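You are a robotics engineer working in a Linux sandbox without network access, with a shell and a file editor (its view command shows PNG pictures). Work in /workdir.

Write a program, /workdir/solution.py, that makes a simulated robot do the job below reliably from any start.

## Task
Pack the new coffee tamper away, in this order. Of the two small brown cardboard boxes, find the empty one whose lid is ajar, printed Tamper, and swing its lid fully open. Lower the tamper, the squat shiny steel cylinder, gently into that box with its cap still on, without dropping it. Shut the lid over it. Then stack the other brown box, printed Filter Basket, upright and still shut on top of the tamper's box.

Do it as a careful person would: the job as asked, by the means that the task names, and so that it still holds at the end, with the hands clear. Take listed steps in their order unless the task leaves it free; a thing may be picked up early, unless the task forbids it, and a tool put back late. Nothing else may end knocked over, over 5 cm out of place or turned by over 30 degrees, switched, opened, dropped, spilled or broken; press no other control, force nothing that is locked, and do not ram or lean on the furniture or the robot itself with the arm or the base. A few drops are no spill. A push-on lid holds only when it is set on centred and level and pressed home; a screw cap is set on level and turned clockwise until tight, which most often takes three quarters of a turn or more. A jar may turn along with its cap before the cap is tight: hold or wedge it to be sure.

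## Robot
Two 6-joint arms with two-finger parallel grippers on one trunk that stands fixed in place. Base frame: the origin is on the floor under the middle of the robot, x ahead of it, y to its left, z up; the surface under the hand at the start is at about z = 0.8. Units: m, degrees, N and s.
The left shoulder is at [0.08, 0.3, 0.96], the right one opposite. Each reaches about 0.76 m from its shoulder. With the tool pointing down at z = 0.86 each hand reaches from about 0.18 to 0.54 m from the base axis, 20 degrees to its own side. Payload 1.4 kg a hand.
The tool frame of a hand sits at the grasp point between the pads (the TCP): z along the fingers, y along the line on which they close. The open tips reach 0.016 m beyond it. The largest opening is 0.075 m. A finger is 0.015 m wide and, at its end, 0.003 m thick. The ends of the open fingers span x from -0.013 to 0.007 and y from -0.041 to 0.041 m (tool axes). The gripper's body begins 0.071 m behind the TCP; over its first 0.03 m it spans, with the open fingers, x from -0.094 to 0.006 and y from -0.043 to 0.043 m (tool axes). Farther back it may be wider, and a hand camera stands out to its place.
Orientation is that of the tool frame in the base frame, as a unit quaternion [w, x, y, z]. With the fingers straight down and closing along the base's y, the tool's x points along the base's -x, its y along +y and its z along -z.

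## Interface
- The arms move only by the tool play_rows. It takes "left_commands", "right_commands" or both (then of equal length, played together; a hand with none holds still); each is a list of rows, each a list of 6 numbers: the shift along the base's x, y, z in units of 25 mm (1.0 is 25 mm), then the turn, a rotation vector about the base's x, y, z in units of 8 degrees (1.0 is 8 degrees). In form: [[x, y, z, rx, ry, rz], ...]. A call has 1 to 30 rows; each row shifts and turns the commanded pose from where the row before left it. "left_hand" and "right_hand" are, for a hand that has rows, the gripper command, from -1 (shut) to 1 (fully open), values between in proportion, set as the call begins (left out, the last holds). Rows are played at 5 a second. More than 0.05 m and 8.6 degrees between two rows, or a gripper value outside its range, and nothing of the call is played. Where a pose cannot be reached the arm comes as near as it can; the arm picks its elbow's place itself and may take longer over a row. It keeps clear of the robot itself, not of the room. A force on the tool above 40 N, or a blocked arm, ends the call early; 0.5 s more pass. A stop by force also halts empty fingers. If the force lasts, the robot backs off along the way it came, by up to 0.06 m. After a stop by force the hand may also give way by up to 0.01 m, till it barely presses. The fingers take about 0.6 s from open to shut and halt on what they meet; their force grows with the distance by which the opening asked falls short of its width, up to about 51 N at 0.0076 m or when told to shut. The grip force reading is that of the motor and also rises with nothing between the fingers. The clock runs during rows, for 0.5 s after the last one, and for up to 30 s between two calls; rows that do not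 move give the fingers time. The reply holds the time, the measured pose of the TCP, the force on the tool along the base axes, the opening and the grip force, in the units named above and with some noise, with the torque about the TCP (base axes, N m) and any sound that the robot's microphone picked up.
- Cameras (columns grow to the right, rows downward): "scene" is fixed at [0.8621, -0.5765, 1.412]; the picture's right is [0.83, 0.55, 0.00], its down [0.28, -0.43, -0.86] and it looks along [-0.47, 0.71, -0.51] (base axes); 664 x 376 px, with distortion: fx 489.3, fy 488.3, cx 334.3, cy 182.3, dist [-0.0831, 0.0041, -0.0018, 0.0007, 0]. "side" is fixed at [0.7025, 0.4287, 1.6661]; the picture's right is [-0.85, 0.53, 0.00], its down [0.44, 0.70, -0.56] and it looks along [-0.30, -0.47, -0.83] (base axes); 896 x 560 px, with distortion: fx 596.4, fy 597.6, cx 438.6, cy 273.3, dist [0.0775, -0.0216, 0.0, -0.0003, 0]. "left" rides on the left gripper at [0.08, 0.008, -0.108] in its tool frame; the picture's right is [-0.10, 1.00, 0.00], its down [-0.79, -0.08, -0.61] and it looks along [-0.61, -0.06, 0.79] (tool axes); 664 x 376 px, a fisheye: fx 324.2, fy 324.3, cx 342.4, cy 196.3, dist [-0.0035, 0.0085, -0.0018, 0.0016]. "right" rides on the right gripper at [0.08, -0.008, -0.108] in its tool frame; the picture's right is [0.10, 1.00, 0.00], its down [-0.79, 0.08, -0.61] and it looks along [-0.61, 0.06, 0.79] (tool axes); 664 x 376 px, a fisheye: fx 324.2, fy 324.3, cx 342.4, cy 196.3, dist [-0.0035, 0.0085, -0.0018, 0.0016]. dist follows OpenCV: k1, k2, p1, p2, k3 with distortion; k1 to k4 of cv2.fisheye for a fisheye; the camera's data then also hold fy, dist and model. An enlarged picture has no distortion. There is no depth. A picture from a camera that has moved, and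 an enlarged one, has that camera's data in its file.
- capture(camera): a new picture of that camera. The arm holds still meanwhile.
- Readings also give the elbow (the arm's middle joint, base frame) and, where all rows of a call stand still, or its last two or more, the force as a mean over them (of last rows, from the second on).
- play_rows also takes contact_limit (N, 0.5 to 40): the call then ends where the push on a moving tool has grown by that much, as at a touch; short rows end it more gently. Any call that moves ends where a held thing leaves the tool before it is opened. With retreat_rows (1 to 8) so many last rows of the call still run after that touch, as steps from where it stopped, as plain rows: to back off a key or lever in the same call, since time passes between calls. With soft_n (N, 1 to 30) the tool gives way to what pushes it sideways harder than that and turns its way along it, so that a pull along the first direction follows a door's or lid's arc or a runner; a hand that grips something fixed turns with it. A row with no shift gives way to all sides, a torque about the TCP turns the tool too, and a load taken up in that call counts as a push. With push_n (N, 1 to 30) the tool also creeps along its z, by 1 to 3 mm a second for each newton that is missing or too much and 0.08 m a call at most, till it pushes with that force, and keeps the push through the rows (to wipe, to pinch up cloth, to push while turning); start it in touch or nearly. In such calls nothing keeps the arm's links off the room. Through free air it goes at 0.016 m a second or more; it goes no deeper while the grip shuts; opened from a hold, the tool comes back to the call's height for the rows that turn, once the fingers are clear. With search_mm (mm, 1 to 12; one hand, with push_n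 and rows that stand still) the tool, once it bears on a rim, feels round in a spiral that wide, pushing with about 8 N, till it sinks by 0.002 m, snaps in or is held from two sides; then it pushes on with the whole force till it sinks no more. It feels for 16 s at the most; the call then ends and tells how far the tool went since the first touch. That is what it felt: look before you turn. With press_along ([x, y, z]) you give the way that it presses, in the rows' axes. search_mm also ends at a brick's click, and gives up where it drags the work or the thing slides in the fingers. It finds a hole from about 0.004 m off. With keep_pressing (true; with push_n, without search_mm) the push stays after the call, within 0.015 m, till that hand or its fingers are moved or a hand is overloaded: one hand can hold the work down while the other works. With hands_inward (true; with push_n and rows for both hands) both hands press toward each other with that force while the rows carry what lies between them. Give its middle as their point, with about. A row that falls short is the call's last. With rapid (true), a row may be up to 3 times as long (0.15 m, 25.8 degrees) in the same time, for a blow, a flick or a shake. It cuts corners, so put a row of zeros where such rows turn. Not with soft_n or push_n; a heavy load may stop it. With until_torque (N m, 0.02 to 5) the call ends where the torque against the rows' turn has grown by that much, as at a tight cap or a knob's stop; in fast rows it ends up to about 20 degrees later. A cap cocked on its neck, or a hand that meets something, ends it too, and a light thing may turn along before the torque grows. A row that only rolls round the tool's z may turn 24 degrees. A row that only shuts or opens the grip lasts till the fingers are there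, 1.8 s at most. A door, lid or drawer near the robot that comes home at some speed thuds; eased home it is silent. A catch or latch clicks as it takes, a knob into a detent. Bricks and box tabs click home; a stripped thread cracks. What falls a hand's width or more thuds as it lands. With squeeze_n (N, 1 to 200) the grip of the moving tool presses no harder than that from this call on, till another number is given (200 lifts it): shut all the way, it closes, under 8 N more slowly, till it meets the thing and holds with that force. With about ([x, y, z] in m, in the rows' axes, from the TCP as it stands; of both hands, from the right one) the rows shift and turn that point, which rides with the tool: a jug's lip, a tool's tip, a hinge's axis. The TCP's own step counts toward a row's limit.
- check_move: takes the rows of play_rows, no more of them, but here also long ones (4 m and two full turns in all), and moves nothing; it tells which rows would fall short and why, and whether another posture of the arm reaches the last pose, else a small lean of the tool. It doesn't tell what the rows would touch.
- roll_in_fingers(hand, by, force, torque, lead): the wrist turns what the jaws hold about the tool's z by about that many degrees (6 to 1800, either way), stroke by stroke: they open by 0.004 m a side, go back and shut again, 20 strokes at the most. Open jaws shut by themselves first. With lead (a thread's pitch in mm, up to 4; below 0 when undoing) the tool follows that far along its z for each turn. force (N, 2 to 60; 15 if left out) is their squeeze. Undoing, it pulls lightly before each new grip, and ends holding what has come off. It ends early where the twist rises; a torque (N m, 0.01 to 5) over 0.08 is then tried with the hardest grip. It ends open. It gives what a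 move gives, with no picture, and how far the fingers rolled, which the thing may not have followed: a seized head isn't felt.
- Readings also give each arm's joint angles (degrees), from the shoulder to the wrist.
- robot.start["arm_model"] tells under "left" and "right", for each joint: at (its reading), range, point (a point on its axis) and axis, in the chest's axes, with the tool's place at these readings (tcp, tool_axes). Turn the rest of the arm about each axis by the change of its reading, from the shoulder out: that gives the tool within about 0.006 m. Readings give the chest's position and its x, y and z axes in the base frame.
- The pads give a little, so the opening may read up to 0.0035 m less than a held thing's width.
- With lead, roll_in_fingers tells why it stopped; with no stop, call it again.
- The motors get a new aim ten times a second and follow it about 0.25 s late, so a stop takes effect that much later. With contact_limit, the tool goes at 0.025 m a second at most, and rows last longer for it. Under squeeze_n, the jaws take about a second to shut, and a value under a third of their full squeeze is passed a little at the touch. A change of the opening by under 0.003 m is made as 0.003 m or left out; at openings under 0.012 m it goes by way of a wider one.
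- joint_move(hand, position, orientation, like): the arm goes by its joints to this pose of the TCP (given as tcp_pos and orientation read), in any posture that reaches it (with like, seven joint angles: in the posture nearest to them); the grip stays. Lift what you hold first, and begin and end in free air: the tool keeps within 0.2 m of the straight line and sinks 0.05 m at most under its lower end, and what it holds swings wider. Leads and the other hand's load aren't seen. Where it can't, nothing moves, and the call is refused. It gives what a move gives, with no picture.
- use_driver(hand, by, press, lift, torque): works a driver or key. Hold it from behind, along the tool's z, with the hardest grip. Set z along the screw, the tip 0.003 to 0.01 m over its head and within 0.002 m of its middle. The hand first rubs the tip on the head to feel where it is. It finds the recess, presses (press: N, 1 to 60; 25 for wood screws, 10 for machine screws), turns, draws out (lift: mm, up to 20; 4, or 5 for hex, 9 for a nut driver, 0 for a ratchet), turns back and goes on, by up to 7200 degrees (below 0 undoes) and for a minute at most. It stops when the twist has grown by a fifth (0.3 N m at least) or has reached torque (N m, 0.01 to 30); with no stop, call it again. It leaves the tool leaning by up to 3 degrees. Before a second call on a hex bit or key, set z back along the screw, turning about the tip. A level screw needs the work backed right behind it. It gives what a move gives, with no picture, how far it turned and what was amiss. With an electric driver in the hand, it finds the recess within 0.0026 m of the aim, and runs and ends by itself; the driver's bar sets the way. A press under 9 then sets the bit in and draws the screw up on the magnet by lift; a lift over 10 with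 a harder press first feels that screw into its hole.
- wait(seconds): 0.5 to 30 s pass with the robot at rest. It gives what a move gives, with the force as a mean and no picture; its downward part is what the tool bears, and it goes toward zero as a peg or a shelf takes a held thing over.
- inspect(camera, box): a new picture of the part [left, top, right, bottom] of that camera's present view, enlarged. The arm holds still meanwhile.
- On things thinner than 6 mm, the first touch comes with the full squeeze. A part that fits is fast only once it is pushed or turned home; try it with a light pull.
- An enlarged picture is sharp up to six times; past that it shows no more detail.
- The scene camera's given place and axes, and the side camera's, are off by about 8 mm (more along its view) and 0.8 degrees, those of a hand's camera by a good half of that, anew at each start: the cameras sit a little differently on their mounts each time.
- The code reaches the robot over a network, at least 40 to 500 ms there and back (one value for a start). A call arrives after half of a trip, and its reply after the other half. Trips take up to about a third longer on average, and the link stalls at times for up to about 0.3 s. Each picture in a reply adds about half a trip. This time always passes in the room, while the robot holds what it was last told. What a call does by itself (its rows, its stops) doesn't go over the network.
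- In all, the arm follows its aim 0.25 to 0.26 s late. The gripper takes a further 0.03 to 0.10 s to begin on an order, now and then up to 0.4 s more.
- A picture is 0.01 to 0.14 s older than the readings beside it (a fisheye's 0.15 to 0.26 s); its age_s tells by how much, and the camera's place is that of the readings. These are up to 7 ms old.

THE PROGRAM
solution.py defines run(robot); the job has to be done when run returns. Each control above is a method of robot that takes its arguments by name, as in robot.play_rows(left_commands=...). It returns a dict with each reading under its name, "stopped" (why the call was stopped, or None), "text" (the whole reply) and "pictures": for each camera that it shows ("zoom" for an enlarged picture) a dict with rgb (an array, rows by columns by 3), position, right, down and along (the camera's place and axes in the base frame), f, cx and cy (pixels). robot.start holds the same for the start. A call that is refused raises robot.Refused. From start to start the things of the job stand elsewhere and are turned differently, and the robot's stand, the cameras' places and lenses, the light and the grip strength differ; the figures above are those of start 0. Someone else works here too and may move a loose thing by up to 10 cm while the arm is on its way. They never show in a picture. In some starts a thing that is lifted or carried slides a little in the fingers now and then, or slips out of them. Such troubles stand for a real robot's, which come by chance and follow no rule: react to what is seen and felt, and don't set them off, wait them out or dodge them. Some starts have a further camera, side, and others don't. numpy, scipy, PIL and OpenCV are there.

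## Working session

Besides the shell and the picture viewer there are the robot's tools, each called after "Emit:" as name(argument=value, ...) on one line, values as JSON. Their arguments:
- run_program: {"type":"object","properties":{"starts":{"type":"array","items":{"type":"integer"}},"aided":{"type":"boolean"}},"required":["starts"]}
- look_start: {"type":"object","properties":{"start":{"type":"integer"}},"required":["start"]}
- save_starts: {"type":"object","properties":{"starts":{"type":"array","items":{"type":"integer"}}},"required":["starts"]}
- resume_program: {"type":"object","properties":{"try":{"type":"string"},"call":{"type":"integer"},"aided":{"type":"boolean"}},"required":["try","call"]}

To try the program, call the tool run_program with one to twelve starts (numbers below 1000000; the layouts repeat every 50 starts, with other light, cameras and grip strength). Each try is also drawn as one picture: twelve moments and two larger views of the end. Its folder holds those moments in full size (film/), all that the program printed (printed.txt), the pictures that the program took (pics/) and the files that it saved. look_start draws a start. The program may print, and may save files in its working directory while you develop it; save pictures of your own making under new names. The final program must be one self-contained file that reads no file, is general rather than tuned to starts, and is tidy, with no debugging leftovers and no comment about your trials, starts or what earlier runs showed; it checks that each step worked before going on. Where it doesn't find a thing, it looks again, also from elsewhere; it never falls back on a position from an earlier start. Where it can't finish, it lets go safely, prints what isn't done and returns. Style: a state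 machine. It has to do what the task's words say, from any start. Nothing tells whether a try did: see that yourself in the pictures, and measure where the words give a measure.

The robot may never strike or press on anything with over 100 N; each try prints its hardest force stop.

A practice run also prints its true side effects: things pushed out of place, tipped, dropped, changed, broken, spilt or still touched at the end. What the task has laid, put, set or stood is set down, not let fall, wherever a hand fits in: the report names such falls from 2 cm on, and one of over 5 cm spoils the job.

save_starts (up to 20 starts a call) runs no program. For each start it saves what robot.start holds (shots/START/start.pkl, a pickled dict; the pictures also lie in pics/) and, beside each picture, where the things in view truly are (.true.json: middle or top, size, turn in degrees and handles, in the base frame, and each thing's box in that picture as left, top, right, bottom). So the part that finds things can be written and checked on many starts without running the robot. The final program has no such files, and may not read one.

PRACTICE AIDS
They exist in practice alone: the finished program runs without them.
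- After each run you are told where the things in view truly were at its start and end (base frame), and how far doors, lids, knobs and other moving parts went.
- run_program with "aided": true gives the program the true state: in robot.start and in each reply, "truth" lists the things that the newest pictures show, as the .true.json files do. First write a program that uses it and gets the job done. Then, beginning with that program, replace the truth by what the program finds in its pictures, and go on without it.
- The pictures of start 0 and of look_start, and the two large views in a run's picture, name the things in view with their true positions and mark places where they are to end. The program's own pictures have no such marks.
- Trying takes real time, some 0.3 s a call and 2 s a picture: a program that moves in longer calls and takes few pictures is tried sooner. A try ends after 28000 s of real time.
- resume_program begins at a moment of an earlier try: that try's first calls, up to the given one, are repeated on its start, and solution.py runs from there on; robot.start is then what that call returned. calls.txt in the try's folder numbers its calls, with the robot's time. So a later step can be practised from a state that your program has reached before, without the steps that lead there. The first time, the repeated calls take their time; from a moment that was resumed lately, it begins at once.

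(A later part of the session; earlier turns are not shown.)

```bash
cd /workdir && wc -l src/*.py && cat src/job.py
```

```text
   357 src/arm.py
    89 src/dev.py
    45 src/head.py
   603 src/job.py
   398 src/plan.py
   537 src/vision.py
  2029 total


# ---------------------------------------------------------------- the job

class State(Enum):
    PREPARE = auto()
    SURVEY = auto()
    OPEN_LID = auto()
    PICK = auto()
    NUDGE = auto()
    SET_ASIDE = auto()
    LOWER_IN = auto()
    SHUT_LID = auto()
    STACK = auto()
    CHECK = auto()
    RECOVER = auto()
    GIVE_UP = auto()
    DONE = auto()


SURE = 0.54                     # the least merit of a fit that is believed anywhere
WIDE, CLOSE = slack(0.017, 0.015, 3, 6, 6), slack(0.005, 0.004, 1.5, 2, 3)
OVERHEAD, FELT = slack(0.006, 0.007, 1.5, 2, 2), slack(0.005, 0.0015, 1.5, 3, 2)
IN_HAND, PUSHED = slack(0.004, 0.005, 4, 2, 0), slack(0.008, 0.004, 3, 5, 12)
MOST_SETBACKS, MOST_STATES = 6, 80


def apart(a, b):
    return np.linalg.norm((a - b)[:2]) > 0.05


def likeliest(found):
    """Of the (rank, pose, thing) found, the best one, or the best two that are two things at two places."""
    pairs = [(a, b) for a, b in itertools.combinations(found, 2) if a[2] is not b[2] and apart(a[1].p, b[1].p)]
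    return max(pairs + [(entry,) for entry in found], key=lambda entries: sum(e[0] - 0.45 for e in entries), default=())


class Job:
    """A state machine: each state's method does one step, checks it, and returns the next state."""

    def __init__(self, robot):
        self.robot = robot
        readings = dict(robot.start)
        self.arms = [Arm(robot, side, readings) for side in ("left", "right")]
        self.cameras = [name for name in ("side", "scene") if name in robot.start["pictures"]]
        self.box = Thing("tamper box", Box(0.066, 0.068, 0.068))
        self.tamper = Thing("tamper", Tamper(), width=0.049, force=60, weight=5.5,
                            holds=((0.032, 0.003, 0.0), (0.054, -0.003, 0.3)), leeway=0.002, cruise=0.03)
        self.basket = Thing("basket box", Box(0.068, 0.068, 0.064, shut=True), width=0.068, force=14, weight=0.5,
                            holds=((0.034, 0.002, 0.0), (0.046, 0.002, 0.3), (0.046, -0.016, 1.0), (0.05, -0.021, 4.0)))
        self.table = Table([self.box, self.tamper, self.basket])
        self.lid = LID_AJAR
        self.packed = self.lost = False
        self.move = self.grip = self.origin = None
        self.setbacks = 0

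    def run(self):
        state = State.PREPARE
        for count in itertools.count():
            if state is State.DONE:
                return
            if count > MOST_STATES or self.setbacks > MOST_SETBACKS:
                state = State.GIVE_UP
            try:
                state = getattr(self, state.name.lower())()
            except (Setback, self.robot.Refused) as trouble:
                print(f"{state.name}: {trouble}")
                self.setbacks += 1
                state = State.DONE if state is State.GIVE_UP else State.RECOVER

    @property
    def cargo(self):
        return self.basket if self.packed else self.tamper

    @property
    def wanted(self):
        """The things that are neither packed away nor in the hand."""
        return [thing for thing in self.table.things
                if not (self.packed and thing is self.tamper or self.grip and thing is self.cargo)]

    def missing(self, kind=object):
        return [thing for thing in self.wanted if not thing.pose and isinstance(thing.model, kind)]

    @property
    def stacked(self):
        if not (self.box.pose and self.basket.pose) or self.grip:
            return False
        offset = self.box.pose.local(self.basket.pose.p)
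        return np.linalg.norm(offset[:2]) < 0.018 and offset[2] > self.box.model.height / 2

    def next_step(self):
        if not self.packed:
            return State.PICK if self.box.pose.lid > LID_OPEN else State.OPEN_LID
        if self.stacked:
            return State.CHECK
        return State.PICK if self.box.pose.lid < LID_SHUT else State.SHUT_LID

    def seat(self, thing):
        """Where a thing belongs, in the frame of the tamper's box."""
        return self.box.model.seat(thing is self.tamper)

    # ---- states

    def prepare(self):
        for arm in self.arms:
            arm.line(raised(arm.pose, 0.085), opening=MAX_OPENING, hold=3)
            arm.calibrate()
            self.park(arm)
        return State.SURVEY

    def survey(self):
        """Finds the things with the fixed cameras and, where those don't show them, with the hands' cameras."""
        before = {thing: thing.pose for thing in self.table.things}
        for thing in self.wanted:
            thing.pose = None
        views = []
        for view, enlarge in self.overviews():
            views.append(view)
            self.find(view, enlarge, before)
        if not self.grip:
            self.table.forget()
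        for view in views:
            self.table.carve(view, 0.45 if view.fisheye else 2.0)
        missing = self.missing()
        self.lost = bool(missing)
        for thing in missing:
            thing.pose = before[thing]
        if missing and self.grip:
            return self.replan(direct=False)
        if missing:
            raise Setback("can't find the " + " or the ".join(thing.name for thing in missing))
        return self.replan() if self.grip else self.next_step()

    def open_lid(self):
        self.watch(self.swing_lid(True), self.box, PUSHED)
        if self.lid < LID_OPEN:
            raise Setback("the lid is not fully open")
        return self.next_step()

    def shut_lid(self):
        arm, box = self.swing_lid(False), self.box
        view = arm.look()
        self.watch(arm, box, PUSHED, view)
        seen = box.pose
        self.believe(box, Pose(seen.p, seen.R, LID_STOP))
        if self.seated(view, self.tamper):
            raise Setback("the tamper still shows")
        self.believe(box, seen)
        if self.lid > LID_SHUT:
            raise Setback("the lid is not quite shut")
        return self.next_step()

    def pick(self):
        thing = self.cargo
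        move = self.close_in(thing, self.plan_move)
        if not move and thing is self.basket:
            return State.NUDGE
        if not move:
            raise Setback("no arm can get at the tamper")
        self.move = move
        move.arm.set_fingers(0, thing.force)
        if not self.fingers_hold():
            raise Setback(f"the fingers missed the {thing.name}")
        self.watch(move.arm, thing, CLOSE)
        self.origin = thing.pose
        self.note_grip()
        return self.delivery()

    def nudge(self):
        """Turns the basket box where it stands so far off that the fingers can only take it face on."""
        thing = self.basket
        nudge = self.close_in(thing, lambda: plan_nudge(self.table, self.arms, thing))
        if not nudge:
            raise Setback("no arm can get at the basket box")
        arm, start = nudge.arm, nudge.arm.pose
        arm.line(thing.pose.tool(nudge.end), 0.015)
        arm.line(start, 0.04)
        arm.line(drawn_back(start, FAR))
        thing.pose = thing.pose.moved(np.r_[0, 0, 0, nudge.turn * UP, 0])
        self.watch(arm, thing, slack(0.015, 0.005, 2, 12, 0))
        return State.PICK

    def set_aside(self):
        """Stands the thing on a free place of the table, to be taken anew from there."""
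        arm, place = self.move.arm, self.move.place
        self.travel(arm, self.over(place, 0.03))
        self.check_grip()
        self.set_down(self.over(place, 0.0), 0.018)
        self.let_go(MAX_OPENING)
        arm.line(drawn_back(arm.pose, FAR))
        self.watch(arm, self.cargo, WIDE)
        return self.next_step()

    def lower_in(self):
        arm, tamper, box = self.move.arm, self.tamper, self.box
        rim = box.model.height
        self.bring_over(rim + 0.02)
        self.enter_box()
        self.set_down(self.over(box.pose, self.seat(tamper)[2]), 0.007)
        self.let_go(tamper.width + RELEASE)
        self.slip_out()
        arm.line(drawn_back(arm.pose, NEAR), opening=MAX_OPENING)
        view = arm.look()
        tamper.pose = None
        self.watch(arm, box, CLOSE, view)
        self.find_seated(view, tamper)
        if not self.packed:
            raise Setback("the tamper doesn't show in its box")
        return self.next_step()

    def stack(self):
        arm, top = self.move.arm, self.seat(self.basket)[2]
        self.bring_over(top + 0.022)
        self.check_grip()
        arm.reach(self.over(self.box.pose, top + 0.012), 0.03, np.eye(3) / [0.002, 0.002, 0.003])
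        self.set_down(self.over(self.box.pose, top), 0.007)
        self.let_go(MAX_OPENING)
        arm.line(drawn_back(arm.pose, NEAR), 0.03)
        arm.line(drawn_back(arm.pose, NEAR))
        self.watch(arm, self.basket, CLOSE)
        if not self.stacked:
            raise Setback("the basket box doesn't stand on the other")
        return State.CHECK

    def check(self):
        """With the hands clear, looks whether the stack still stands."""
        for arm in self.arms:
            self.park(arm)
        verdicts = []
        for camera in self.cameras:
            view = self.enlarged(camera, self.overview(camera), self.basket.pose.p - 0.02 * UP)
            verdicts.append(self.table.sight(view, self.basket, self.basket.pose.upright(), WIDE))
            if verdicts[-1].merit > self.basket.model.trust:
                break
        else:
            if any(pose.seen > 0.7 for pose in verdicts):
                self.basket.pose = None
                raise Setback("the stack doesn't show any more")
        print("The tamper is packed, its box is shut, and the basket box stands on it.")
        return State.DONE

    def recover(self):
        """Draws back, keeping hold of what is still held, so that the table can be surveyed again."""
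        if self.grip and self.fingers_hold():
            arm = self.move.arm
            height = max(TABLE_Z + 0.12 - self.carried().p[2], 0.005)
            arm.play([arm.pose] * 4 + straight(arm.pose, raised(arm.pose, height), 0.05), load=self.cargo.weight)
            self.travel(arm, arm.aside())
            self.check_grip(keep=False)
            return State.SURVEY
        self.grip = None
        for arm in self.arms:
            if not arm.resting:
                arm.relax(load=0.0)
                arm.set_fingers(MAX_OPENING if arm.opening > 0.02 else 0.0, 5)
                arm.line(drawn_back(arm.pose, 0.05), 0.05)
                self.park(arm)
        return State.CHECK if self.stacked else State.SURVEY

    def give_up(self):
        steps = ["open the tamper's box", "lower the tamper into it", "shut its lid", "stack the basket box on it"]
        done = 2 + (self.lid < LID_SHUT) if self.packed else int(self.lid > LID_OPEN)
        print("Not done: " + "; ".join(steps[done:]) + ".")
        if self.grip and self.fingers_hold():
            self.move.place, self.move.turn = self.origin, 0.0
            self.set_aside()
        self.grip = None
        self.recover()
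        return State.DONE

    # ---- finding things

    def overview(self, camera):
        return self.masked(self.robot.capture(camera=camera)["pictures"][camera])

    def masked(self, pic):
        view = View(pic)
        for arm in self.arms:
            arm.mask(view)
        return view

    def enlarged(self, camera, view, place):
        half = 0.12 * view.scale(place) * np.array([view.w / view.h, 1])
        size = np.array([view.w, view.h])
        corner = np.clip(view.pixels(place + 0.05 * UP) - half, 0, size - 2 * half)
        box = np.r_[corner, corner + 2 * half].astype(int).tolist()
        return self.masked(self.robot.inspect(camera=camera, box=box)["pictures"]["zoom"])

    def overviews(self):
        """Views of the table, each with a means to enlarge a place, till all that is wanted has been found."""
        for camera in self.cameras:
            view = self.overview(camera)
            yield view, partial(self.enlarged, camera, view)
        for arm in self.arms:
            for distance, tilt in ((0.28, 18), (0.38, 35), (0.48, 45)):
                if self.grip or not self.missing():
                    break
                self.travel(arm, arm.lookout(-0.45, distance, 1.01, tilt))
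                view = arm.look()
                yield view, lambda place: view
            if not self.grip:
                self.park(arm)

    def find(self, view, enlarge, before):
        """Looks closer for the things that have no pose: at their last ones, which before holds, then elsewhere."""
        def free(place):
            return all(apart(thing.pose.p, place) for thing in self.table.things if thing.pose)

        for thing in self.missing():
            if before[thing] and free(before[thing].p):
                place = np.r_[before[thing].p[:2], TABLE_Z]
                pose = recognise(enlarge(place), thing.model, place, [before[thing].yaw], self.lids(thing, True))
                if pose.merit > SURE + 0.1 and free(pose.p) and self.may_be(thing, pose):
                    self.believe(thing, pose)
        for kind in (Box, Tamper):
            things, found = self.missing(kind), []
            for place in filter(free, things[0].model.candidates(view) if things else []):
                found += [entry for entry in self.identify(enlarge(place), place, things, before) if free(entry[1].p)]
                if sum(rank > 0.72 for rank, _, _ in likeliest(found)) == len(things):
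                    break
            for _, pose, thing in likeliest(found):
                self.believe(thing, pose)
            if kind is Box and self.box.pose and self.cargo in self.missing() and self.move:
                self.find_seated(enlarge(self.box.pose.p + self.seat(self.cargo)), self.cargo)

    def may_be(self, thing, pose):
        """Till the tamper is in it, its box is known by its raised lid."""
        return thing is not self.box or self.packed or pose.lid > LID_RAISED

    def lids(self, thing, unsure):
        """The angles at which a thing's lid is looked for."""
        if thing is not self.box:
            return [0.0]
        return [self.lid, *np.radians(range(150, -1, -25))] if unsure else [self.lid]

    def identify(self, view, place, things, before):
        """Rank, pose and thing for all that may stand at a place. Two shut boxes are told apart by their last places."""
        for thing in things:
            pose = recognise(view, thing.model, place, thing.model.yaws, self.lids(thing, self.lost))
            if pose.merit > SURE and self.may_be(thing, pose):
                way = np.linalg.norm((pose.p - before[thing].p)[:2]) if before[thing] else 0.0
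                yield pose.rank - max(way - 0.1, 0), pose, thing

    def seated(self, view, thing):
        """The thing's pose if it shows where it belongs: in the box or on it."""
        box = self.box.pose
        pose = self.table.sight(view, thing, Pose(box.at(self.seat(thing)), box.R), slack(0.003, 0.004, 2, 2, 0))
        return pose if pose.merit > thing.model.trust else None

    def find_seated(self, view, thing):
        thing.pose = pose = self.seated(view, thing)
        if pose and thing is self.tamper and np.linalg.norm(self.box.pose.local(pose.p) - self.seat(thing)) < 0.009:
            self.packed, thing.pose = True, None

    def believe(self, thing, pose):
        thing.pose = pose
        if thing is self.box:
            self.lid = pose.lid

    def watch(self, arm, thing, sigma, view=None):
        """Takes a thing's pose from the hand's camera and returns how far it is from the last one."""
        view, prior = view or arm.look(), thing.pose.standing()
        pose = self.table.sight(view, thing, prior if sigma is WIDE else thing.pose, sigma)
        if pose.merit < thing.model.trust:
            raise Setback(f"the {thing.name} isn't where it was last seen")
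        if not self.may_be(thing, pose):
            self.basket.pose, thing.pose, self.lid = pose, None, LID_AJAR
            raise Setback("that box is shut, so it must be the basket box")
        self.believe(thing, pose)
        self.table.carve(view, 0.35)
        return np.linalg.norm((pose.upright().p - prior.p)[:2]) + 0.05 * abs(wrap(pose.yaw - prior.yaw))

    # ---- moving the hands

    def park(self, arm):
        if not arm.resting:
            arm.play(self.table.route(arm, arm.rest))

    def travel(self, arm, pose):
        for other in self.arms:
            if other is not arm:
                self.park(other)
        if np.linalg.norm(pose[0] - arm.pose[0]) < 0.03 and np.linalg.norm(turn_between(arm.pose[1], pose[1])) < 0.2:
            path = straight(arm.pose, pose, 0.08)
        else:
            path = self.table.route(arm, pose, self.grip and (self.cargo, self.grip.at(self.cargo.model.hull())))
        load = self.cargo.weight if self.grip else 0.0
        arm.play([arm.pose] * (5 if load > arm.load else 0) + path, load=load)

    def look_closer(self, thing):
        """Takes a thing's pose anew from the nearer hand."""
        arm = min(self.arms, key=lambda arm: arm.distance_to(thing.pose.p))
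        distance = np.clip(arm.distance_to(thing.pose.p) - 0.1, 0.25, 0.56)
        heading = arm.heading_to(thing.pose.p) * arm.outward
        self.travel(arm, arm.lookout(heading, distance, 0.96, np.interp(distance, [0.25, 0.56], [10, 50])))
        self.watch(arm, thing, WIDE)

    def plan_move(self):
        """The best move for the cargo; none if it is awkward and turning the basket box would help."""
        move = MovePlanner(self.table, self.arms, self.cargo, self.box).plan()
        awkward = move and self.packed and move.cost > 12
        return None if awkward and plan_nudge(self.table, self.arms, self.basket) else move

    def close_in(self, thing, planner):
        """Plans a grasp or push and brings the hand to its beginning, looking again on the way. Returns the plan."""
        for _ in range(4):
            plan = planner() or self.look_closer(thing) or planner()
            if not plan:
                return None
            arm = plan.arm
            self.travel(arm, drawn_back(thing.pose.standing().tool(plan.entry(thing.pose.lid)), FAR))
            if abs(arm.opening - plan.opening) > 0.003:
                arm.set_fingers(plan.opening, 5)
            if self.watch(arm, thing, WIDE) < 0.012:
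                break
        first = thing.pose
        for stage, within in ((partial(plan.hover, thing.model), [0.004, 0.001, 0.004]), (plan.entry, thing.leeway)):
            for _ in range(3):
                pose = thing.pose.tool(stage(thing.pose.lid))
                tolerance = pose[1] / within
                arm.reach(pose, 0.04, tolerance)
                thing.pose = first
                if self.watch(arm, thing, CLOSE) > 0.015:
                    raise Setback(f"the {thing.name} has moved")
                if np.linalg.norm((thing.pose.tool(stage(thing.pose.lid))[0] - arm.pose[0]) @ tolerance) < 1.4:
                    break
        return plan

    def swing_lid(self, opens):
        """Pushes the lid round its hinge with a finger, and returns the arm that did it."""
        box = self.box
        stroke = self.close_in(box, lambda: plan_stroke(self.table, self.arms, box, opens))
        if not stroke:
            raise Setback("no arm can get at the lid")
        arm, lids = stroke.arm, stroke.angles(box.pose.lid)
        for part in np.array_split(lids, 1 + len(lids) // 8):
            corners = [arm.pose] + [box.pose.tool(stroke.pushing(lid)) for lid in part]
            speed = 0.025 if opens or part[-1] > 0.2 else 0.01
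            arm.play([pose for a, b in zip(corners, corners[1:]) for pose in straight(a, b, speed)], hold=0)
            self.lid = box.pose.lid = part[-1]
            if part[-1] != stroke.end and not self.lid_follows(arm, opens):
                arm.line(corners[0], 0.025)
                arm.line(box.pose.tool(stroke.at(part[0], 0.02)), 0.025)
                raise Setback("the lid doesn't follow the finger")
        if not opens:
            arm.touch_down(0.028)
            arm.relax()
        self.lid = box.pose.lid = LID_STOP * opens
        clear = box.pose.tool(stroke.exit())
        arm.line(clear, 0.03)
        arm.line(drawn_back(clear, 0.05))
        return arm

    def lid_follows(self, arm, opens):
        """Whether the lid, as far as it shows, has come as far as it was pushed, and the box has stayed down."""
        pose = self.box.pose
        seen = self.table.sight(arm.look(), self.box, pose, slack(0.006, 0.004, 4, 3, 10))
        lag, lean = (pose.lid - seen.lid) * (1 if opens else -1), abs(seen.R[:, 2] @ pose.R[:, 0])
        return seen.merit < self.box.model.trust or (lag < np.radians(12) and lean < np.radians(6))

    # ---- carrying

    def fingers_hold(self):
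        return -0.006 < self.move.arm.opening - self.cargo.width < 0.012

    def note_grip(self):
        (p, R), pose = self.move.arm.pose, self.cargo.pose
        self.grip = Pose((pose.p - p) @ R, R.T @ pose.R)

    def carried(self):
        p, R = self.move.arm.pose
        return Pose(p + R @ self.grip.p, R @ self.grip.R)

    def over(self, place, height):
        """The tool pose at which the held thing's foot is this high over a place, turned as planned."""
        R = about_z(self.move.turn) @ self.grip.R.T
        p, R = place.tool((height * UP - R @ self.grip.p, R))
        leaned = self.move.arm.attainable((p, R))[1]
        return p + (R - leaned) @ self.grip.p, leaned

    def check_grip(self, keep=True):
        """Sees how the thing sits in the fingers now, and returns the view."""
        thing, view = self.cargo, self.move.arm.look()
        if not self.fingers_hold():
            raise Setback(f"the {thing.name} has slipped out of the fingers")
        for sigma in (IN_HAND, 3 * IN_HAND):
            thing.pose = fit(view, thing.model, self.carried(), sigma)
            if thing.pose.merit > thing.model.trust:
                self.note_grip()
                return view
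        thing.pose = self.carried()
        if keep:
            raise Setback(f"can't make out how the {thing.name} sits in the fingers")

    def replan(self, direct=True):
        move = MovePlanner(self.table, self.arms, self.cargo, self.box).plan(self.move, direct)
        if move is None:
            raise Setback(f"no place to take the {self.cargo.name} to")
        self.move = move
        return self.delivery()

    def delivery(self):
        return State.SET_ASIDE if self.move.place else State.STACK if self.packed else State.LOWER_IN

    def vantage(self, height):
        """A tool pose beside the box and near it, dipped if need be, from which the box shows past the held thing."""
        arm, held = self.move.arm, self.grip.at(self.cargo.model.hull())
        p, R = self.over(self.box.pose.upright(), height)
        across, wanted = unit(R[:, 1] * [1, 1, 0]), min(0.65 + 0.1 * self.setbacks, 0.9)

        def option(side, back, dip):
            shift = side * across - back * np.cross(across, UP) + 0.03 * dip * UP
            pose = p + shift, rotvec(dip * across) @ R
            points = np.vstack([arm.shape(pose, MAX_OPENING)[0], Pose(*pose).at(held)])
            unseen = max(wanted - arm.would_show(self.box, raised(pose, 0.012), held), 0)
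            cost = (2 * unseen + 3 * np.linalg.norm(shift) + 0.4 * dip + 0.5 * np.linalg.norm(pose[0] - arm.pose[0])
                    + 0.02 / max(arm.kin.inverse(*pose)[1], 0.01)
                    + 50 * max(0.02 - self.table.gaps(points, 0.0, [self.cargo]), 0))
            return cost, pose

        options = itertools.product((-0.11, -0.08, 0.08, 0.11), (0, 0.02, 0.045, 0.075), (0, 0.2, 0.4))
        return min(itertools.starmap(option, options), key=lambda entry: entry[0])[1]

    def bring_over(self, height):
        """Looks at the box from beside it, then brings the held thing over it, this high above its foot."""
        arm, box = self.move.arm, self.box
        for _ in range(3):
            level = box.pose.upright().p[2]
            self.travel(arm, self.vantage(height + 0.005))
            moved = self.watch(arm, box, WIDE, self.check_grip())
            if moved > 0.05 or arm.kin.inverse(*self.over(box.pose, height))[1] < 0:
                raise Setback("the box has moved")
            if moved < 0.02 and abs(box.pose.upright().p[2] - level - 0.005) < 0.016:
                break
        arm.line(self.over(box.pose, height), 0.06)

    def centre(self, aim, sigma):
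        """Brings the tamper to just over the box's rim, looking and correcting. Returns the last view."""
        arm, rim = self.move.arm, self.box.model.height
        for height in rim + np.array([0.013, 0.007, 0.007, 0.007, 0.007]):
            arm.reach(aim(height), 0.03, np.eye(3) / [0.0008, 0.0008, 0.003])
            view = self.check_grip()
            self.watch(arm, self.box, sigma, view)
            if height < rim + 0.01 and np.linalg.norm((aim(height)[0] - arm.pose[0])[:2]) < 0.0012:
                break
        return view

    def enter_box(self):
        """Lowers the tamper most of the way into the box. If it meets the rim it is lifted again, and the next try
        goes by the height at which that was felt, and shies away from the side to which the box has dragged it."""
        arm, box, rim = self.move.arm, self.box, self.box.model.height
        sigma, shy = OVERHEAD, np.zeros(3)

        def aim(height):
            p, R = self.over(box.pose, height)
            return p + shy, R

        for _ in range(4):
            view = self.centre(aim, sigma)
            for depth in (0.0, 0.006, 0.013, 0.022, 0.04):
                arm.line(aim(rim - depth), 0.015)
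                drag = np.linalg.norm(arm.lag[:2])
                if arm.lag[2] < -0.0075 or drag > 0.005:
                    break
            else:
                return
            ray, rise = box.pose.at(rim * UP) - view.p, arm.pose[0][2] - aim(rim)[0][2]
            shy = 0.0015 * unit(arm.lag * [1, 1, 0]) * (drag > 0.004)
            arm.relax()
            arm.line(aim(rim + 0.018 + max(rise, 0)), 0.03)
            if rise > -0.008:
                box.pose.p, sigma = box.pose.p + ray * rise / ray[2], FELT
        raise Setback("the tamper keeps meeting the rim")

    def set_down(self, pose, doubt):
        """Lowers the tool to within doubt of the pose, then on till the held thing stands."""
        self.move.arm.line(raised(pose, doubt), 0.025)
        if not self.move.arm.touch_down(2 * doubt + 0.008):
            raise Setback(f"nothing bears the {self.cargo.name}")

    def slip_out(self):
        """Lifts the barely opened fingers out of the box; if it comes along, tries again with them less open."""
        arm, box, down = self.move.arm, self.box, self.move.arm.pose
        for opening in (self.tamper.width + 0.0005, self.tamper.width - 0.0005, None):
            arm.line(raised(down, 0.022), 0.03)
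            halfway = Pose(box.pose.p + 0.008 * UP, box.pose.R, box.pose.lid)
            if fit(arm.look(), box.model, halfway, slack(0.003, 0.009, 2, 2, 2)).p[2] - box.pose.p[2] < 0.011:
                return
            arm.line(down, 0.02)
            if opening is None:
                raise Setback("the fingers stick in the box")
            arm.set_fingers(0, 5)
            arm.set_fingers(opening, 2)

    def let_go(self, opening):
        arm = self.move.arm
        arm.relax(load=0.0)
        self.cargo.pose, self.grip = self.carried(), None
        arm.set_fingers(opening)


def run(robot):
    Job(robot).run()
```

```bash
cd /workdir && cat src/head.py src/plan.py
```

```text
import copy
import itertools
import math
from enum import Enum, auto
from functools import cached_property, lru_cache, partial

import cv2
import numpy as np
from scipy.spatial.transform import Rotation as Rot

TABLE_Z = 0.80
UP = np.array([0.0, 0.0, 1.0])
CELL = 0.005
GRID = np.stack(np.meshgrid(np.arange(0.15, 0.95, CELL), np.arange(-0.6, 0.6, CELL), TABLE_Z, indexing="ij"), -1)[:, :, 0]
WORK_AREA = (abs(GRID[..., 0] - 0.56) < 0.32) & (abs(GRID[..., 1]) < 0.46)


def unit(v):
    v = np.asarray(v, float)
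    return v / np.linalg.norm(v, axis=-1, keepdims=True)


def rotvec(v):
    return cv2.Rodrigues(np.asarray(v, float))[0]


def about_z(angle):
    return rotvec(angle * UP)


def wrap(angle, period=2 * np.pi):
    return (angle + period / 2) % period - period / 2


def turn_between(R0, R1):
    return Rot.from_matrix(R1 @ R0.T).as_rotvec()


def block_points(low, high, count=3):
    return np.stack(np.meshgrid(*np.linspace(low, high, count).T), -1).reshape(-1, 3)


def disc(radius):
    return cv2.getStructuringElement(cv2.MORPH_ELLIPSE, (2 * radius + 1, 2 * radius + 1))



# ---------------------------------------------------------------- what stands on the table

CRUISE = 0.125      # how high above the table a hand travels: clear also of what the cameras can't make out


class Thing:
    """A thing of the job: its model, how it is held and carried, and where it was last seen."""

    def __init__(self, name, model, width=0.0, force=0.0, weight=0.0, holds=(), leeway=0.004, cruise=CRUISE):
        self.name, self.model, self.leeway, self.cruise, self.pose = name, model, leeway, cruise, None
        self.width, self.force, self.weight, self.holds = width, force, weight, holds


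class Table:
    """The things of the job, and how high everything else on the table may be."""

    SPACE = GRID + np.arange(0, 0.111, 0.01)[:, None, None, None] * UP

    def __init__(self, things):
        self.things = things
        self.forget()

    def forget(self):
        self.empty, self.taken = np.zeros((2,) + self.SPACE.shape[:3], bool)
        self.clutter = np.zeros(GRID.shape[:2])

    def carve(self, view, within=2.0):
        """Space is empty where a camera sees bare table through it; what stays taken may be filled."""
        bare = cv2.morphologyEx(view.bare.astype(np.uint8), cv2.MORPH_CLOSE, disc(1))
        bare, shown = view.sample(cv2.erode(bare, disc(2)) > 0, self.SPACE)
        shown &= np.linalg.norm(GRID - view.p, axis=-1) < within
        self.empty |= shown & bare
        known = [thing for thing in self.things if thing.pose]
        for thing in known:
            view = view.without([thing.pose.at(thing.model.hull(thing.pose.lid))], round(0.02 * view.scale(thing.pose.p)))
        self.taken |= shown & ~bare & view.sample(view.bare, self.SPACE)[1]
        self.clutter = 0.01 * np.cumprod(self.taken & ~self.empty, 0).sum(0)
        for thing in known:
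            self.clutter[np.linalg.norm((GRID - thing.pose.p)[..., :2], axis=-1) < 0.055] = 0
        front_edge = np.argmax(self.empty[0].sum(1) > 2 * (self.clutter > 0).sum(1) + 10)
        self.clutter[:front_edge + 4] = 0

    def sight(self, view, thing, prior, sigma):
        """Fits a thing in a view, leaving out what other things hide of it."""
        def depth(points):
            return np.linalg.norm(points.mean(0) - view.p)
        screens = [other.pose.at(points) for other in self.things if other.pose and other is not thing
                   for points in other.model.screens(other.pose.lid)]
        middle = prior.at([[0, 0, thing.model.height / 2]])
        return fit(view.without([s for s in screens if depth(s) < depth(middle) - 0.005]), thing.model, prior, sigma)

    def gaps(self, points, room, skip=()):
        """The least spare room of the points (..., n, 3) to the table top and the things on it."""
        flat = points.reshape(-1, 3)
        distances = [thing.model.distance(thing.pose.local(flat), thing.pose.lid) for thing in self.things
                     if thing.pose and thing not in skip]
        return (np.min(distances + [flat[:, 2] - TABLE_Z], 0).reshape(points.shape[:-1]) - room).min(-1)

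    @staticmethod
    def crowding(heights, points, room):
        """How deep the points (..., n, 3) reach under these heights over GRID."""
        cell = ((points - GRID[0, 0])[..., :2] / CELL).round().astype(int)
        i, j = (np.clip(cell[..., k], 0, heights.shape[k] - 1) for k in (0, 1))
        return np.maximum(heights[i, j] - (points[..., 2] - room - TABLE_Z), 0).max(-1)

    def free_places(self):
        """Places of bare table with room around them, and the radius of that room."""
        free = self.empty[0].astype(np.uint8)
        for thing in self.things:
            if thing.pose:
                cells = (thing.pose.at(thing.model.hull(thing.pose.lid)) - GRID[0, 0])[:, [1, 0]] / CELL
                cv2.fillConvexPoly(free, cv2.convexHull(cells.round().astype(np.int32)), 0)
        room = cv2.distanceTransform(np.pad(free, 1), cv2.DIST_L2, 5)[1:-1, 1:-1] * CELL
        coarse = np.s_[::8, ::8]
        wanted = (room[coarse] > 0.055) & WORK_AREA[coarse]
        return GRID[coarse][wanted], room[coarse][wanted]

    def cost(self, arm, poses, opening, near):
        """How awkward these tool poses are; infinite if one is out of reach or collides.
        near pairs the things that the hand may come close to with their poses, or with None if it may touch them."""
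        solved = [arm.kin.inverse(*pose) for pose in poses]
        reach = min(room for _, room in solved)
        if reach < 0.02:
            return np.inf
        shapes = [arm.shape(pose, opening) for pose in poses]
        points, room = np.array([points for points, _ in shapes]), shapes[0][1]
        for thing, pose in near:
            if pose and (thing.model.distance(pose.local(points.reshape(-1, 3)), pose.lid) < np.tile(room, len(poses))).any():
                return np.inf
        gap = self.gaps(points, room, [thing for thing, _ in near]).min()
        if gap < 0:
            return np.inf
        swing, roll = abs(solved[0][0] - arm.kin.rest)[4:]
        return ((0.1 / reach) ** 2 + (max(0.025 - gap, 0) / 0.012) ** 2 + 0.3 * swing ** 2 + 0.1 * roll ** 2
                + self.crowding(self.clutter, points, room).max() / 0.02)

    def route(self, arm, goal, load=None):
        """Poses to the goal that pass over what stands between; load is (thing, points in the tool's frame)."""
        speed = 0.1 if load else 0.15
        path = arm.swing(goal, speed)
        lifts, needed = np.arange(0, 0.2, 0.01), []
        widened = cv2.dilate(self.clutter, disc(7))
        cruise = load[0].cruise if load else CRUISE
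        for p, R in path:
            away = min(np.linalg.norm((p - end[0])[:2]) for end in (path[0], goal))
            heights = (widened if away > 0.04 else self.clutter) + 0.025
            points, room = arm.shape((p, R), MAX_OPENING)
            if load:
                points, room = np.vstack([points, p + load[1] @ R.T]), np.r_[room, np.zeros(len(load[1]))]
            points = points + lifts[:, None, None] * UP
            clear = (self.gaps(points, room, load[:1] if load else ()) > 0.026) & (self.crowding(heights, points, room) == 0)
            clear &= points[..., 2].min(-1) > TABLE_Z + min(cruise, 2.5 * (away - 0.02))
            needed.append(lifts[np.argmax(clear) if clear[-1] else -1])
        along = np.arange(len(path)) * 0.2 * speed
        lifts = (np.array(needed) - 0.7 * np.maximum(abs(along - along[:, None]) - 0.03, 0)).max(1)
        path = [raised(pose, lift) for pose, lift in zip(path, lifts)]
        return straight(arm.pose, path[0], 0.6 * speed) + path[1:] + straight(path[-1], goal, 0.6 * speed)


# ---------------------------------------------------------------- planning a move of a thing

FAR, NEAR = 0.088, 0.035       # how far the hand stands back for its first and its second look
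RELEASE = 0.0025               # how far the fingers open inside the box
TILTS = np.radians(np.r_[-18:40:6, 40:62:3, 63:73:2])


def grasp(heading, tilt, hold):
    """The tool's pose in a thing's frame; hold is the fingertips' (height, shift along the heading)."""
    R = pointing(heading, tilt)
    ahead = hold[1] + 0.009 * math.sin(tilt)
    tip = np.array([ahead * math.cos(heading), ahead * math.sin(heading), hold[0] + 0.0066 * abs(math.sin(tilt))])
    return tip - R @ TIP, R


class Move:
    """A way to hold a thing (arm, tilt, hold) and the heading of the grasp; then how far the thing is to be turned
    against its seat, which is a free place on the table, or None for the tamper's box."""

    def __init__(self, cost, way, heading, turn, place):
        self.cost, self.way, self.heading, self.turn, self.place = cost, way, heading, turn, place
        self.arm, self.opening = way[0], MAX_OPENING

    def entry(self, lid):
        return grasp(self.heading, *self.way[1:])

    def hover(self, model, lid):
        """Just above the thing: from here a finger that misses lands on its top and doesn't push it away."""
        return raised(self.entry(lid), model.height + 0.007 - self.way[2][0])


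class MovePlanner:
    """Finds how to bring a thing into or onto the box, if need be by way of a free place nearer by."""

    def __init__(self, table, arms, thing, box):
        self.table, self.arms, self.thing, self.box = table, arms, thing, box
        self.into = isinstance(thing.model, Tamper)
        self.ways = [(arm, tilt, hold) for arm in arms for tilt in TILTS for hold in thing.holds]

    def best_heading(self, way, pose, headings, lift, opening, near=()):
        """The least cost and its heading; headings maps each to a cost of its own."""
        arm, tilt, hold = way
        results = []
        for heading, extra in headings.items():
            tool = pose.tool(grasp(heading, tilt, hold))
            poses = [tool, raised(tool, lift), drawn_back(tool, FAR)]
            results.append((extra + self.table.cost(arm, poses, opening, [(self.thing, pose), *near]), heading))
        return min(results, default=(np.inf, 0.0))

    def on_table(self, way, pose):
        if self.into:
            headings = way[0].heading_to(pose.p) - pose.yaw + np.radians([0, -12, 12, -24, 24])
        else:
            headings = np.radians([0, 90, 180, 270])
        return self.best_heading(way, pose, dict.fromkeys(headings, way[2][2]), 0.035, MAX_OPENING)

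    def at_box(self, way):
        _, tilt, hold = way
        box, model = self.box.pose.standing(), self.box.model
        pose = Pose(box.at(model.seat(self.into)), box.R)
        if not self.into:
            headings = dict.fromkeys(np.radians([0, 90, 180, 270]), 0.0)
            return self.best_heading(way, pose, headings, 0.03, MAX_OPENING, [(self.box, box)])
        if hold[0] < Tamper.shoulder or tilt > np.radians(45):
            return np.inf, 0.0
        room = {heading: self.finger_room(grasp(heading, tilt, hold)) for heading in np.radians(range(0, 360, 45))}
        headings = {heading: (max(0.0015 - spare, 0) / 0.0012) ** 2 + ((tilt - 0.25) / 0.35) ** 2
                    for heading, spare in room.items() if spare > -0.0005}
        return self.best_heading(way, pose, headings, 0.08, self.thing.width, [(self.box, box)])

    def finger_room(self, tool):
        """The room between the box's walls and the fingers as they let go of the tamper in it."""
        model, heights = self.box.model, np.arange(0.016, -0.012, -0.001)
        fingers = np.vstack([finger_points(self.thing.width + RELEASE, side, heights) for side in (1, -1)])
        x, y, z = (model.seat(True) + tool[0] + fingers @ tool[1].T).T
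        return np.minimum(model.a - abs(x), model.b - abs(y))[z < model.height].min() - model.WALL

    def plan(self, begun=None, direct=True):
        """The best move, or None; begun is a move whose grasp is already made."""
        start = self.thing.pose.standing()
        picks = {begun.way: (0.0, begun.heading)} if begun else {way: self.on_table(way, start) for way in self.ways}
        ends = {way: self.at_box(way) for way in self.ways}
        moves = [self.move(way, picks[way], ends[way], None) for way in picks if direct]
        first, second = (sorted(costs, key=lambda way: costs[way][0])[:4] for costs in (picks, ends))
        if np.isfinite(picks[first[0]][0] + ends[second[0]][0]):
            moves += self.by_way_of_table(first, second, picks, ends)
        return min((move for move in moves if move), key=lambda move: move.cost, default=None)

    @staticmethod
    def move(way, pick, end, place, extra=0.0):
        cost = pick[0] + end[0] + extra + 0.3 * way[0].resting
        if np.isfinite(cost):
            return Move(cost, way, pick[1], end[1] - pick[1], place)

    def by_way_of_table(self, first, second, picks, ends):
        """Moves to a free place from which the thing can be taken anew and brought to the box."""
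        spots, rooms = self.table.free_places()
        detour = np.linalg.norm(spots - self.thing.pose.p, axis=1) + np.linalg.norm(spots - self.box.pose.p, axis=1)
        extra = 1.0 + detour + np.maximum(0.1 - rooms, 0) / 0.04
        stretch = np.maximum(first[0][0].distance_to(spots), second[0][0].distance_to(spots))
        for i in np.argsort(extra + 20 * np.maximum(stretch - 0.48, 0))[:8]:
            for yaw in np.radians([0] if self.into else [0, 30, 60]):
                place = Pose(spots[i], about_z(yaw))
                onward = min(self.on_table(way, place)[0] + ends[way][0] for way in second)
                for way in first:
                    yield self.move(way, picks[way], self.on_table(way, place), place, extra[i] + onward - way[2][2])


# ---------------------------------------------------------------- planning a push that turns a far box

SKEW_LEFT = np.radians(14)      # turning a box further than this pushes it off more than it gains


def skew(arm, pose):
    """How far a box's nearest face is turned away from facing the arm."""
    return wrap(pose.yaw - arm.heading_to(pose.p), np.pi / 2)


class Nudge:
    """Tool poses, in a box's frame, of a push near its nearest corner that turns a face toward the arm."""

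    opening = 0.0

    def __init__(self, arm, thing, tilt):
        heading, off = arm.heading_to(thing.pose.p) - thing.pose.yaw, skew(arm, thing.pose)
        side = np.sign(off)
        self.arm, self.turn = arm, side * SKEW_LEFT - off
        touch = about_z(heading + off) @ [-thing.model.a - 0.004, side * (thing.model.b - 0.009), 0.026]
        way = about_z(heading + off + self.turn / 2 + 0.45 * side)[:, 0]
        R = pointing(heading, tilt)
        self.start, self.end = ((touch + by * way - R @ TIP, R) for by in (-0.008, 0.09 * abs(self.turn)))

    def entry(self, lid):
        return self.start

    def hover(self, model, lid):
        return drawn_back(self.start, NEAR)


def plan_nudge(table, arms, thing):
    """The easiest push for the nearer arm, or None."""
    arm, box = min(arms, key=lambda arm: arm.distance_to(thing.pose.p)), thing.pose.standing()

    def cost(nudge):
        poses = [drawn_back(nudge.start, FAR), nudge.start]
        return max(table.cost(arm, [box.tool(pose) for pose in poses], 0.0, [(thing, box)]),
                   table.cost(arm, [box.tool(nudge.end)], 0.0, [(thing, None)]))

    if abs(skew(arm, box)) < SKEW_LEFT + 0.1:
        return None
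    nudge = min((Nudge(arm, thing, tilt) for tilt in np.radians(range(44, 64, 2))), key=cost)
    return nudge if np.isfinite(cost(nudge)) else None


# ---------------------------------------------------------------- planning a stroke that swings the lid

class Stroke:
    """Tool poses, in the box's frame, at which a finger just touches the lid to open it or to shut it."""

    # The lid's angle (degrees) and how far below its edge the finger is (mm). Under a low lid the finger rises
    # faster than the edge, so that friction helps; later it keeps pace with it, so that the box stays down.
    OPENING = [38, 66, 90, 115, 156], [24, 14, 10, 9, 12]
    SHUTTING = [6, 40, 90, 150], [1, 8, 11, 19]

    def __init__(self, box, arm, R, opening, opens):
        self.box, self.arm, self.R, self.opening, self.opens = box, arm, R, opening, opens
        self.push = np.array([-1.0 if opens else 1.0, 0, 0])
        self.end = np.radians(156 if opens else 6)
        sides = [1, -1] if opening == 0 else [-np.sign(R[:, 1] @ self.push)]
        self.parts = [np.vstack([finger_part(opening, side, part) for side in sides]) @ R.T for part in (0, 1)]
        self.idle = np.vstack([finger_part(opening, -sides[0], part) for part in (0, 1)]) @ R.T
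        points = np.vstack(self.parts)
        self.heights = points[:, 2].min() + np.arange(0, 0.06, 0.0005)
        self.front = self.profile(self.parts)
        self.corner = self.heights[(self.front - 1.5 * self.heights).argmax()]
        fronts = np.interp(self.corner + np.array([0.002, 0.012, 0.022]), self.heights, self.front)
        self.overhang = math.atan2(np.diff(fronts).max(), 0.01)
        foremost = np.interp(points[:, 2], self.heights, self.front) - points @ self.push < 0.002
        touching = points[foremost & (points[:, 2] < self.corner + 0.012), 1]
        self.middle = (touching.min() + touching.max()) / 2

    def profile(self, parts):
        """How far these convex sets of points reach toward the lid at each of the heights."""
        fronts = [np.full(len(self.heights), -1.0)]
        for points in filter(len, parts):
            outline = cv2.convexHull(np.float32([points @ self.push, points[:, 2]]).T.copy())[:, 0]
            outline = np.roll(outline, -outline[:, 1].argmin(), 0)
            front, heights = outline[:outline[:, 1].argmax() + 1].T
            fronts.append(np.interp(self.heights + 1e-6, heights, front, left=-1.0, right=-1.0))
        return np.max(fronts, 0)

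    @cached_property
    def inner_front(self):
        """The front of only as much of the finger as is well within the lid's width."""
        return self.profile([part[abs(part[:, 1] - self.middle) < self.box.b - 0.008] for part in self.parts])

    def level(self, lid):
        fold, edge = self.box.lid_edges(lid)
        depth = np.interp(np.degrees(lid), *(self.OPENING if self.opens else self.SHUTTING)) / 1000
        if self.opens:
            return max(edge[2] - depth - self.corner, self.box.height + 0.006 - self.heights[0])
        return fold[2] - depth - np.interp(np.degrees(lid), [30, 80], [self.heights[0], self.corner])

    def advance(self, lid, front):
        """How far along the push the tool is where this front meets the lid."""
        fold, edge = self.box.lid_edges(lid)
        section = np.vstack([np.linspace(self.box.hinge, fold, 128), np.linspace(fold, edge, 20)])
        return min((section @ self.push - np.interp(section[:, 2] - self.level(lid), self.heights, front, left=-1.0)).min(), 0.2)

    def at(self, lid, back=0.0):
        return self.push * (self.advance(lid, self.front) - back) + [0, -self.middle, self.level(lid)], self.R

    def pushing(self, lid):
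        """A finger that leans over a wide open lid can only drag it up, so it has to bear on its edge."""
        lead = np.interp(self.overhang, [0, 0.8], [0, 0.008]) * np.interp(np.degrees(lid), [80, 120], [0, 1])
        return self.at(lid, 0.0 if self.opens else -lead)

    def slant(self):
        """How unfit the finger's front is to push the lid: it may lean over it, or hang too low behind its corner."""
        return ((max(self.overhang + 0.17, 0) / (0.15 if self.opens else 0.3)) ** 2 + (max(-0.4 - self.overhang, 0) / 0.25) ** 2
                + (max(self.corner - self.heights[0] - 0.005, 0) / (0.002 if self.opens else 0.008)) ** 2)

    def risk(self, lid, pose):
        """How likely the finger is to pass by the lid's side, or the other one to meet the box or what is in it."""
        slack = self.advance(lid, self.inner_front) - self.advance(lid, self.front)
        gap = min(self.box.distance(pose[0] + self.idle, angle).min() for angle in (lid, 0)) if self.opening else np.inf
        return (slack / 0.002) ** 2 + (max(0.011 - gap, 0) / 0.003) ** 2

    def angles(self, lid):
        begin = lid - 0.1 * self.opens
        return np.linspace(begin, self.end, 2 + int(abs(self.end - begin) / 0.06))

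    def entry(self, lid):
        pose = self.at(max(self.angles(lid)[0], 0.1), 0.006 * min(lid, 1.0))
        return pose if self.opens else raised(pose, 0.006 * max(math.cos(lid), 0))

    def exit(self):
        return self.at(self.end, 0.008) if self.opens else raised(self.at(self.end), 0.007)

    def hover(self, model, lid):
        return drawn_back(self.entry(lid), NEAR)


def plan_stroke(table, arms, thing, opens):
    """The stroke that pushes the lid most squarely and leaves the arm the most room."""
    box, options = thing.pose.standing(), []
    for arm in arms:
        for lean, tilt, cant, turn in itertools.product(np.radians([0, -20, 20, -35, 35, -50, 50, -65, 65]),
                                                        np.radians(range(-10, 79, 8)),
                                                        (0, 0.25, 0.5) if opens else (0, -0.25), (0, 1, 2, 3)):
            heading = arm.heading_to(box.p) - box.yaw + lean
            R = about_z(heading) @ rotvec([0, -tilt, 0]) @ about_z(turn * np.pi / 2 - heading) @ pointing(0, 0)
            R = rotvec([0, cant, 0]) @ R
            if arm.kin.inverse(box.at([0, 0, 0.1]), box.R @ R)[1] < -0.3:
                continue
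            for opening in (0.0, MAX_OPENING)[:1 + turn % 2]:
                stroke = Stroke(thing.model, arm, R, opening, opens)
                cost = stroke.slant() + (tilt / 1.1) ** 2 + abs(cant) + 0.3 * (abs(lean) + (turn % 2 == 0) + arm.resting)
                options.append((cost, len(options), stroke))
    best, least = None, np.inf
    for cost, _, stroke in sorted(options):
        if cost > least:
            break
        moments = [(lid, [stroke.at(lid)]) for lid in np.linspace(box.lid, stroke.end, 7)]
        moments += [(lid, [drawn_back(pose, by) for by in (0, 0.02, FAR)])
                    for lid, pose in ((box.lid, stroke.entry(box.lid)), (stroke.end, stroke.exit()))]
        worst = 0.0
        for lid, poses in moments:
            near = [(thing, Pose(box.p, box.R, lid))]
            awkward = table.cost(stroke.arm, [box.tool(pose) for pose in poses], stroke.opening, near)
            worst = max(worst, awkward + stroke.risk(lid, poses[0]))
            if cost + worst >= least:
                break
        else:
            best, least = stroke, cost + worst
            best.cost = least; best.worst = worst
    return best
```

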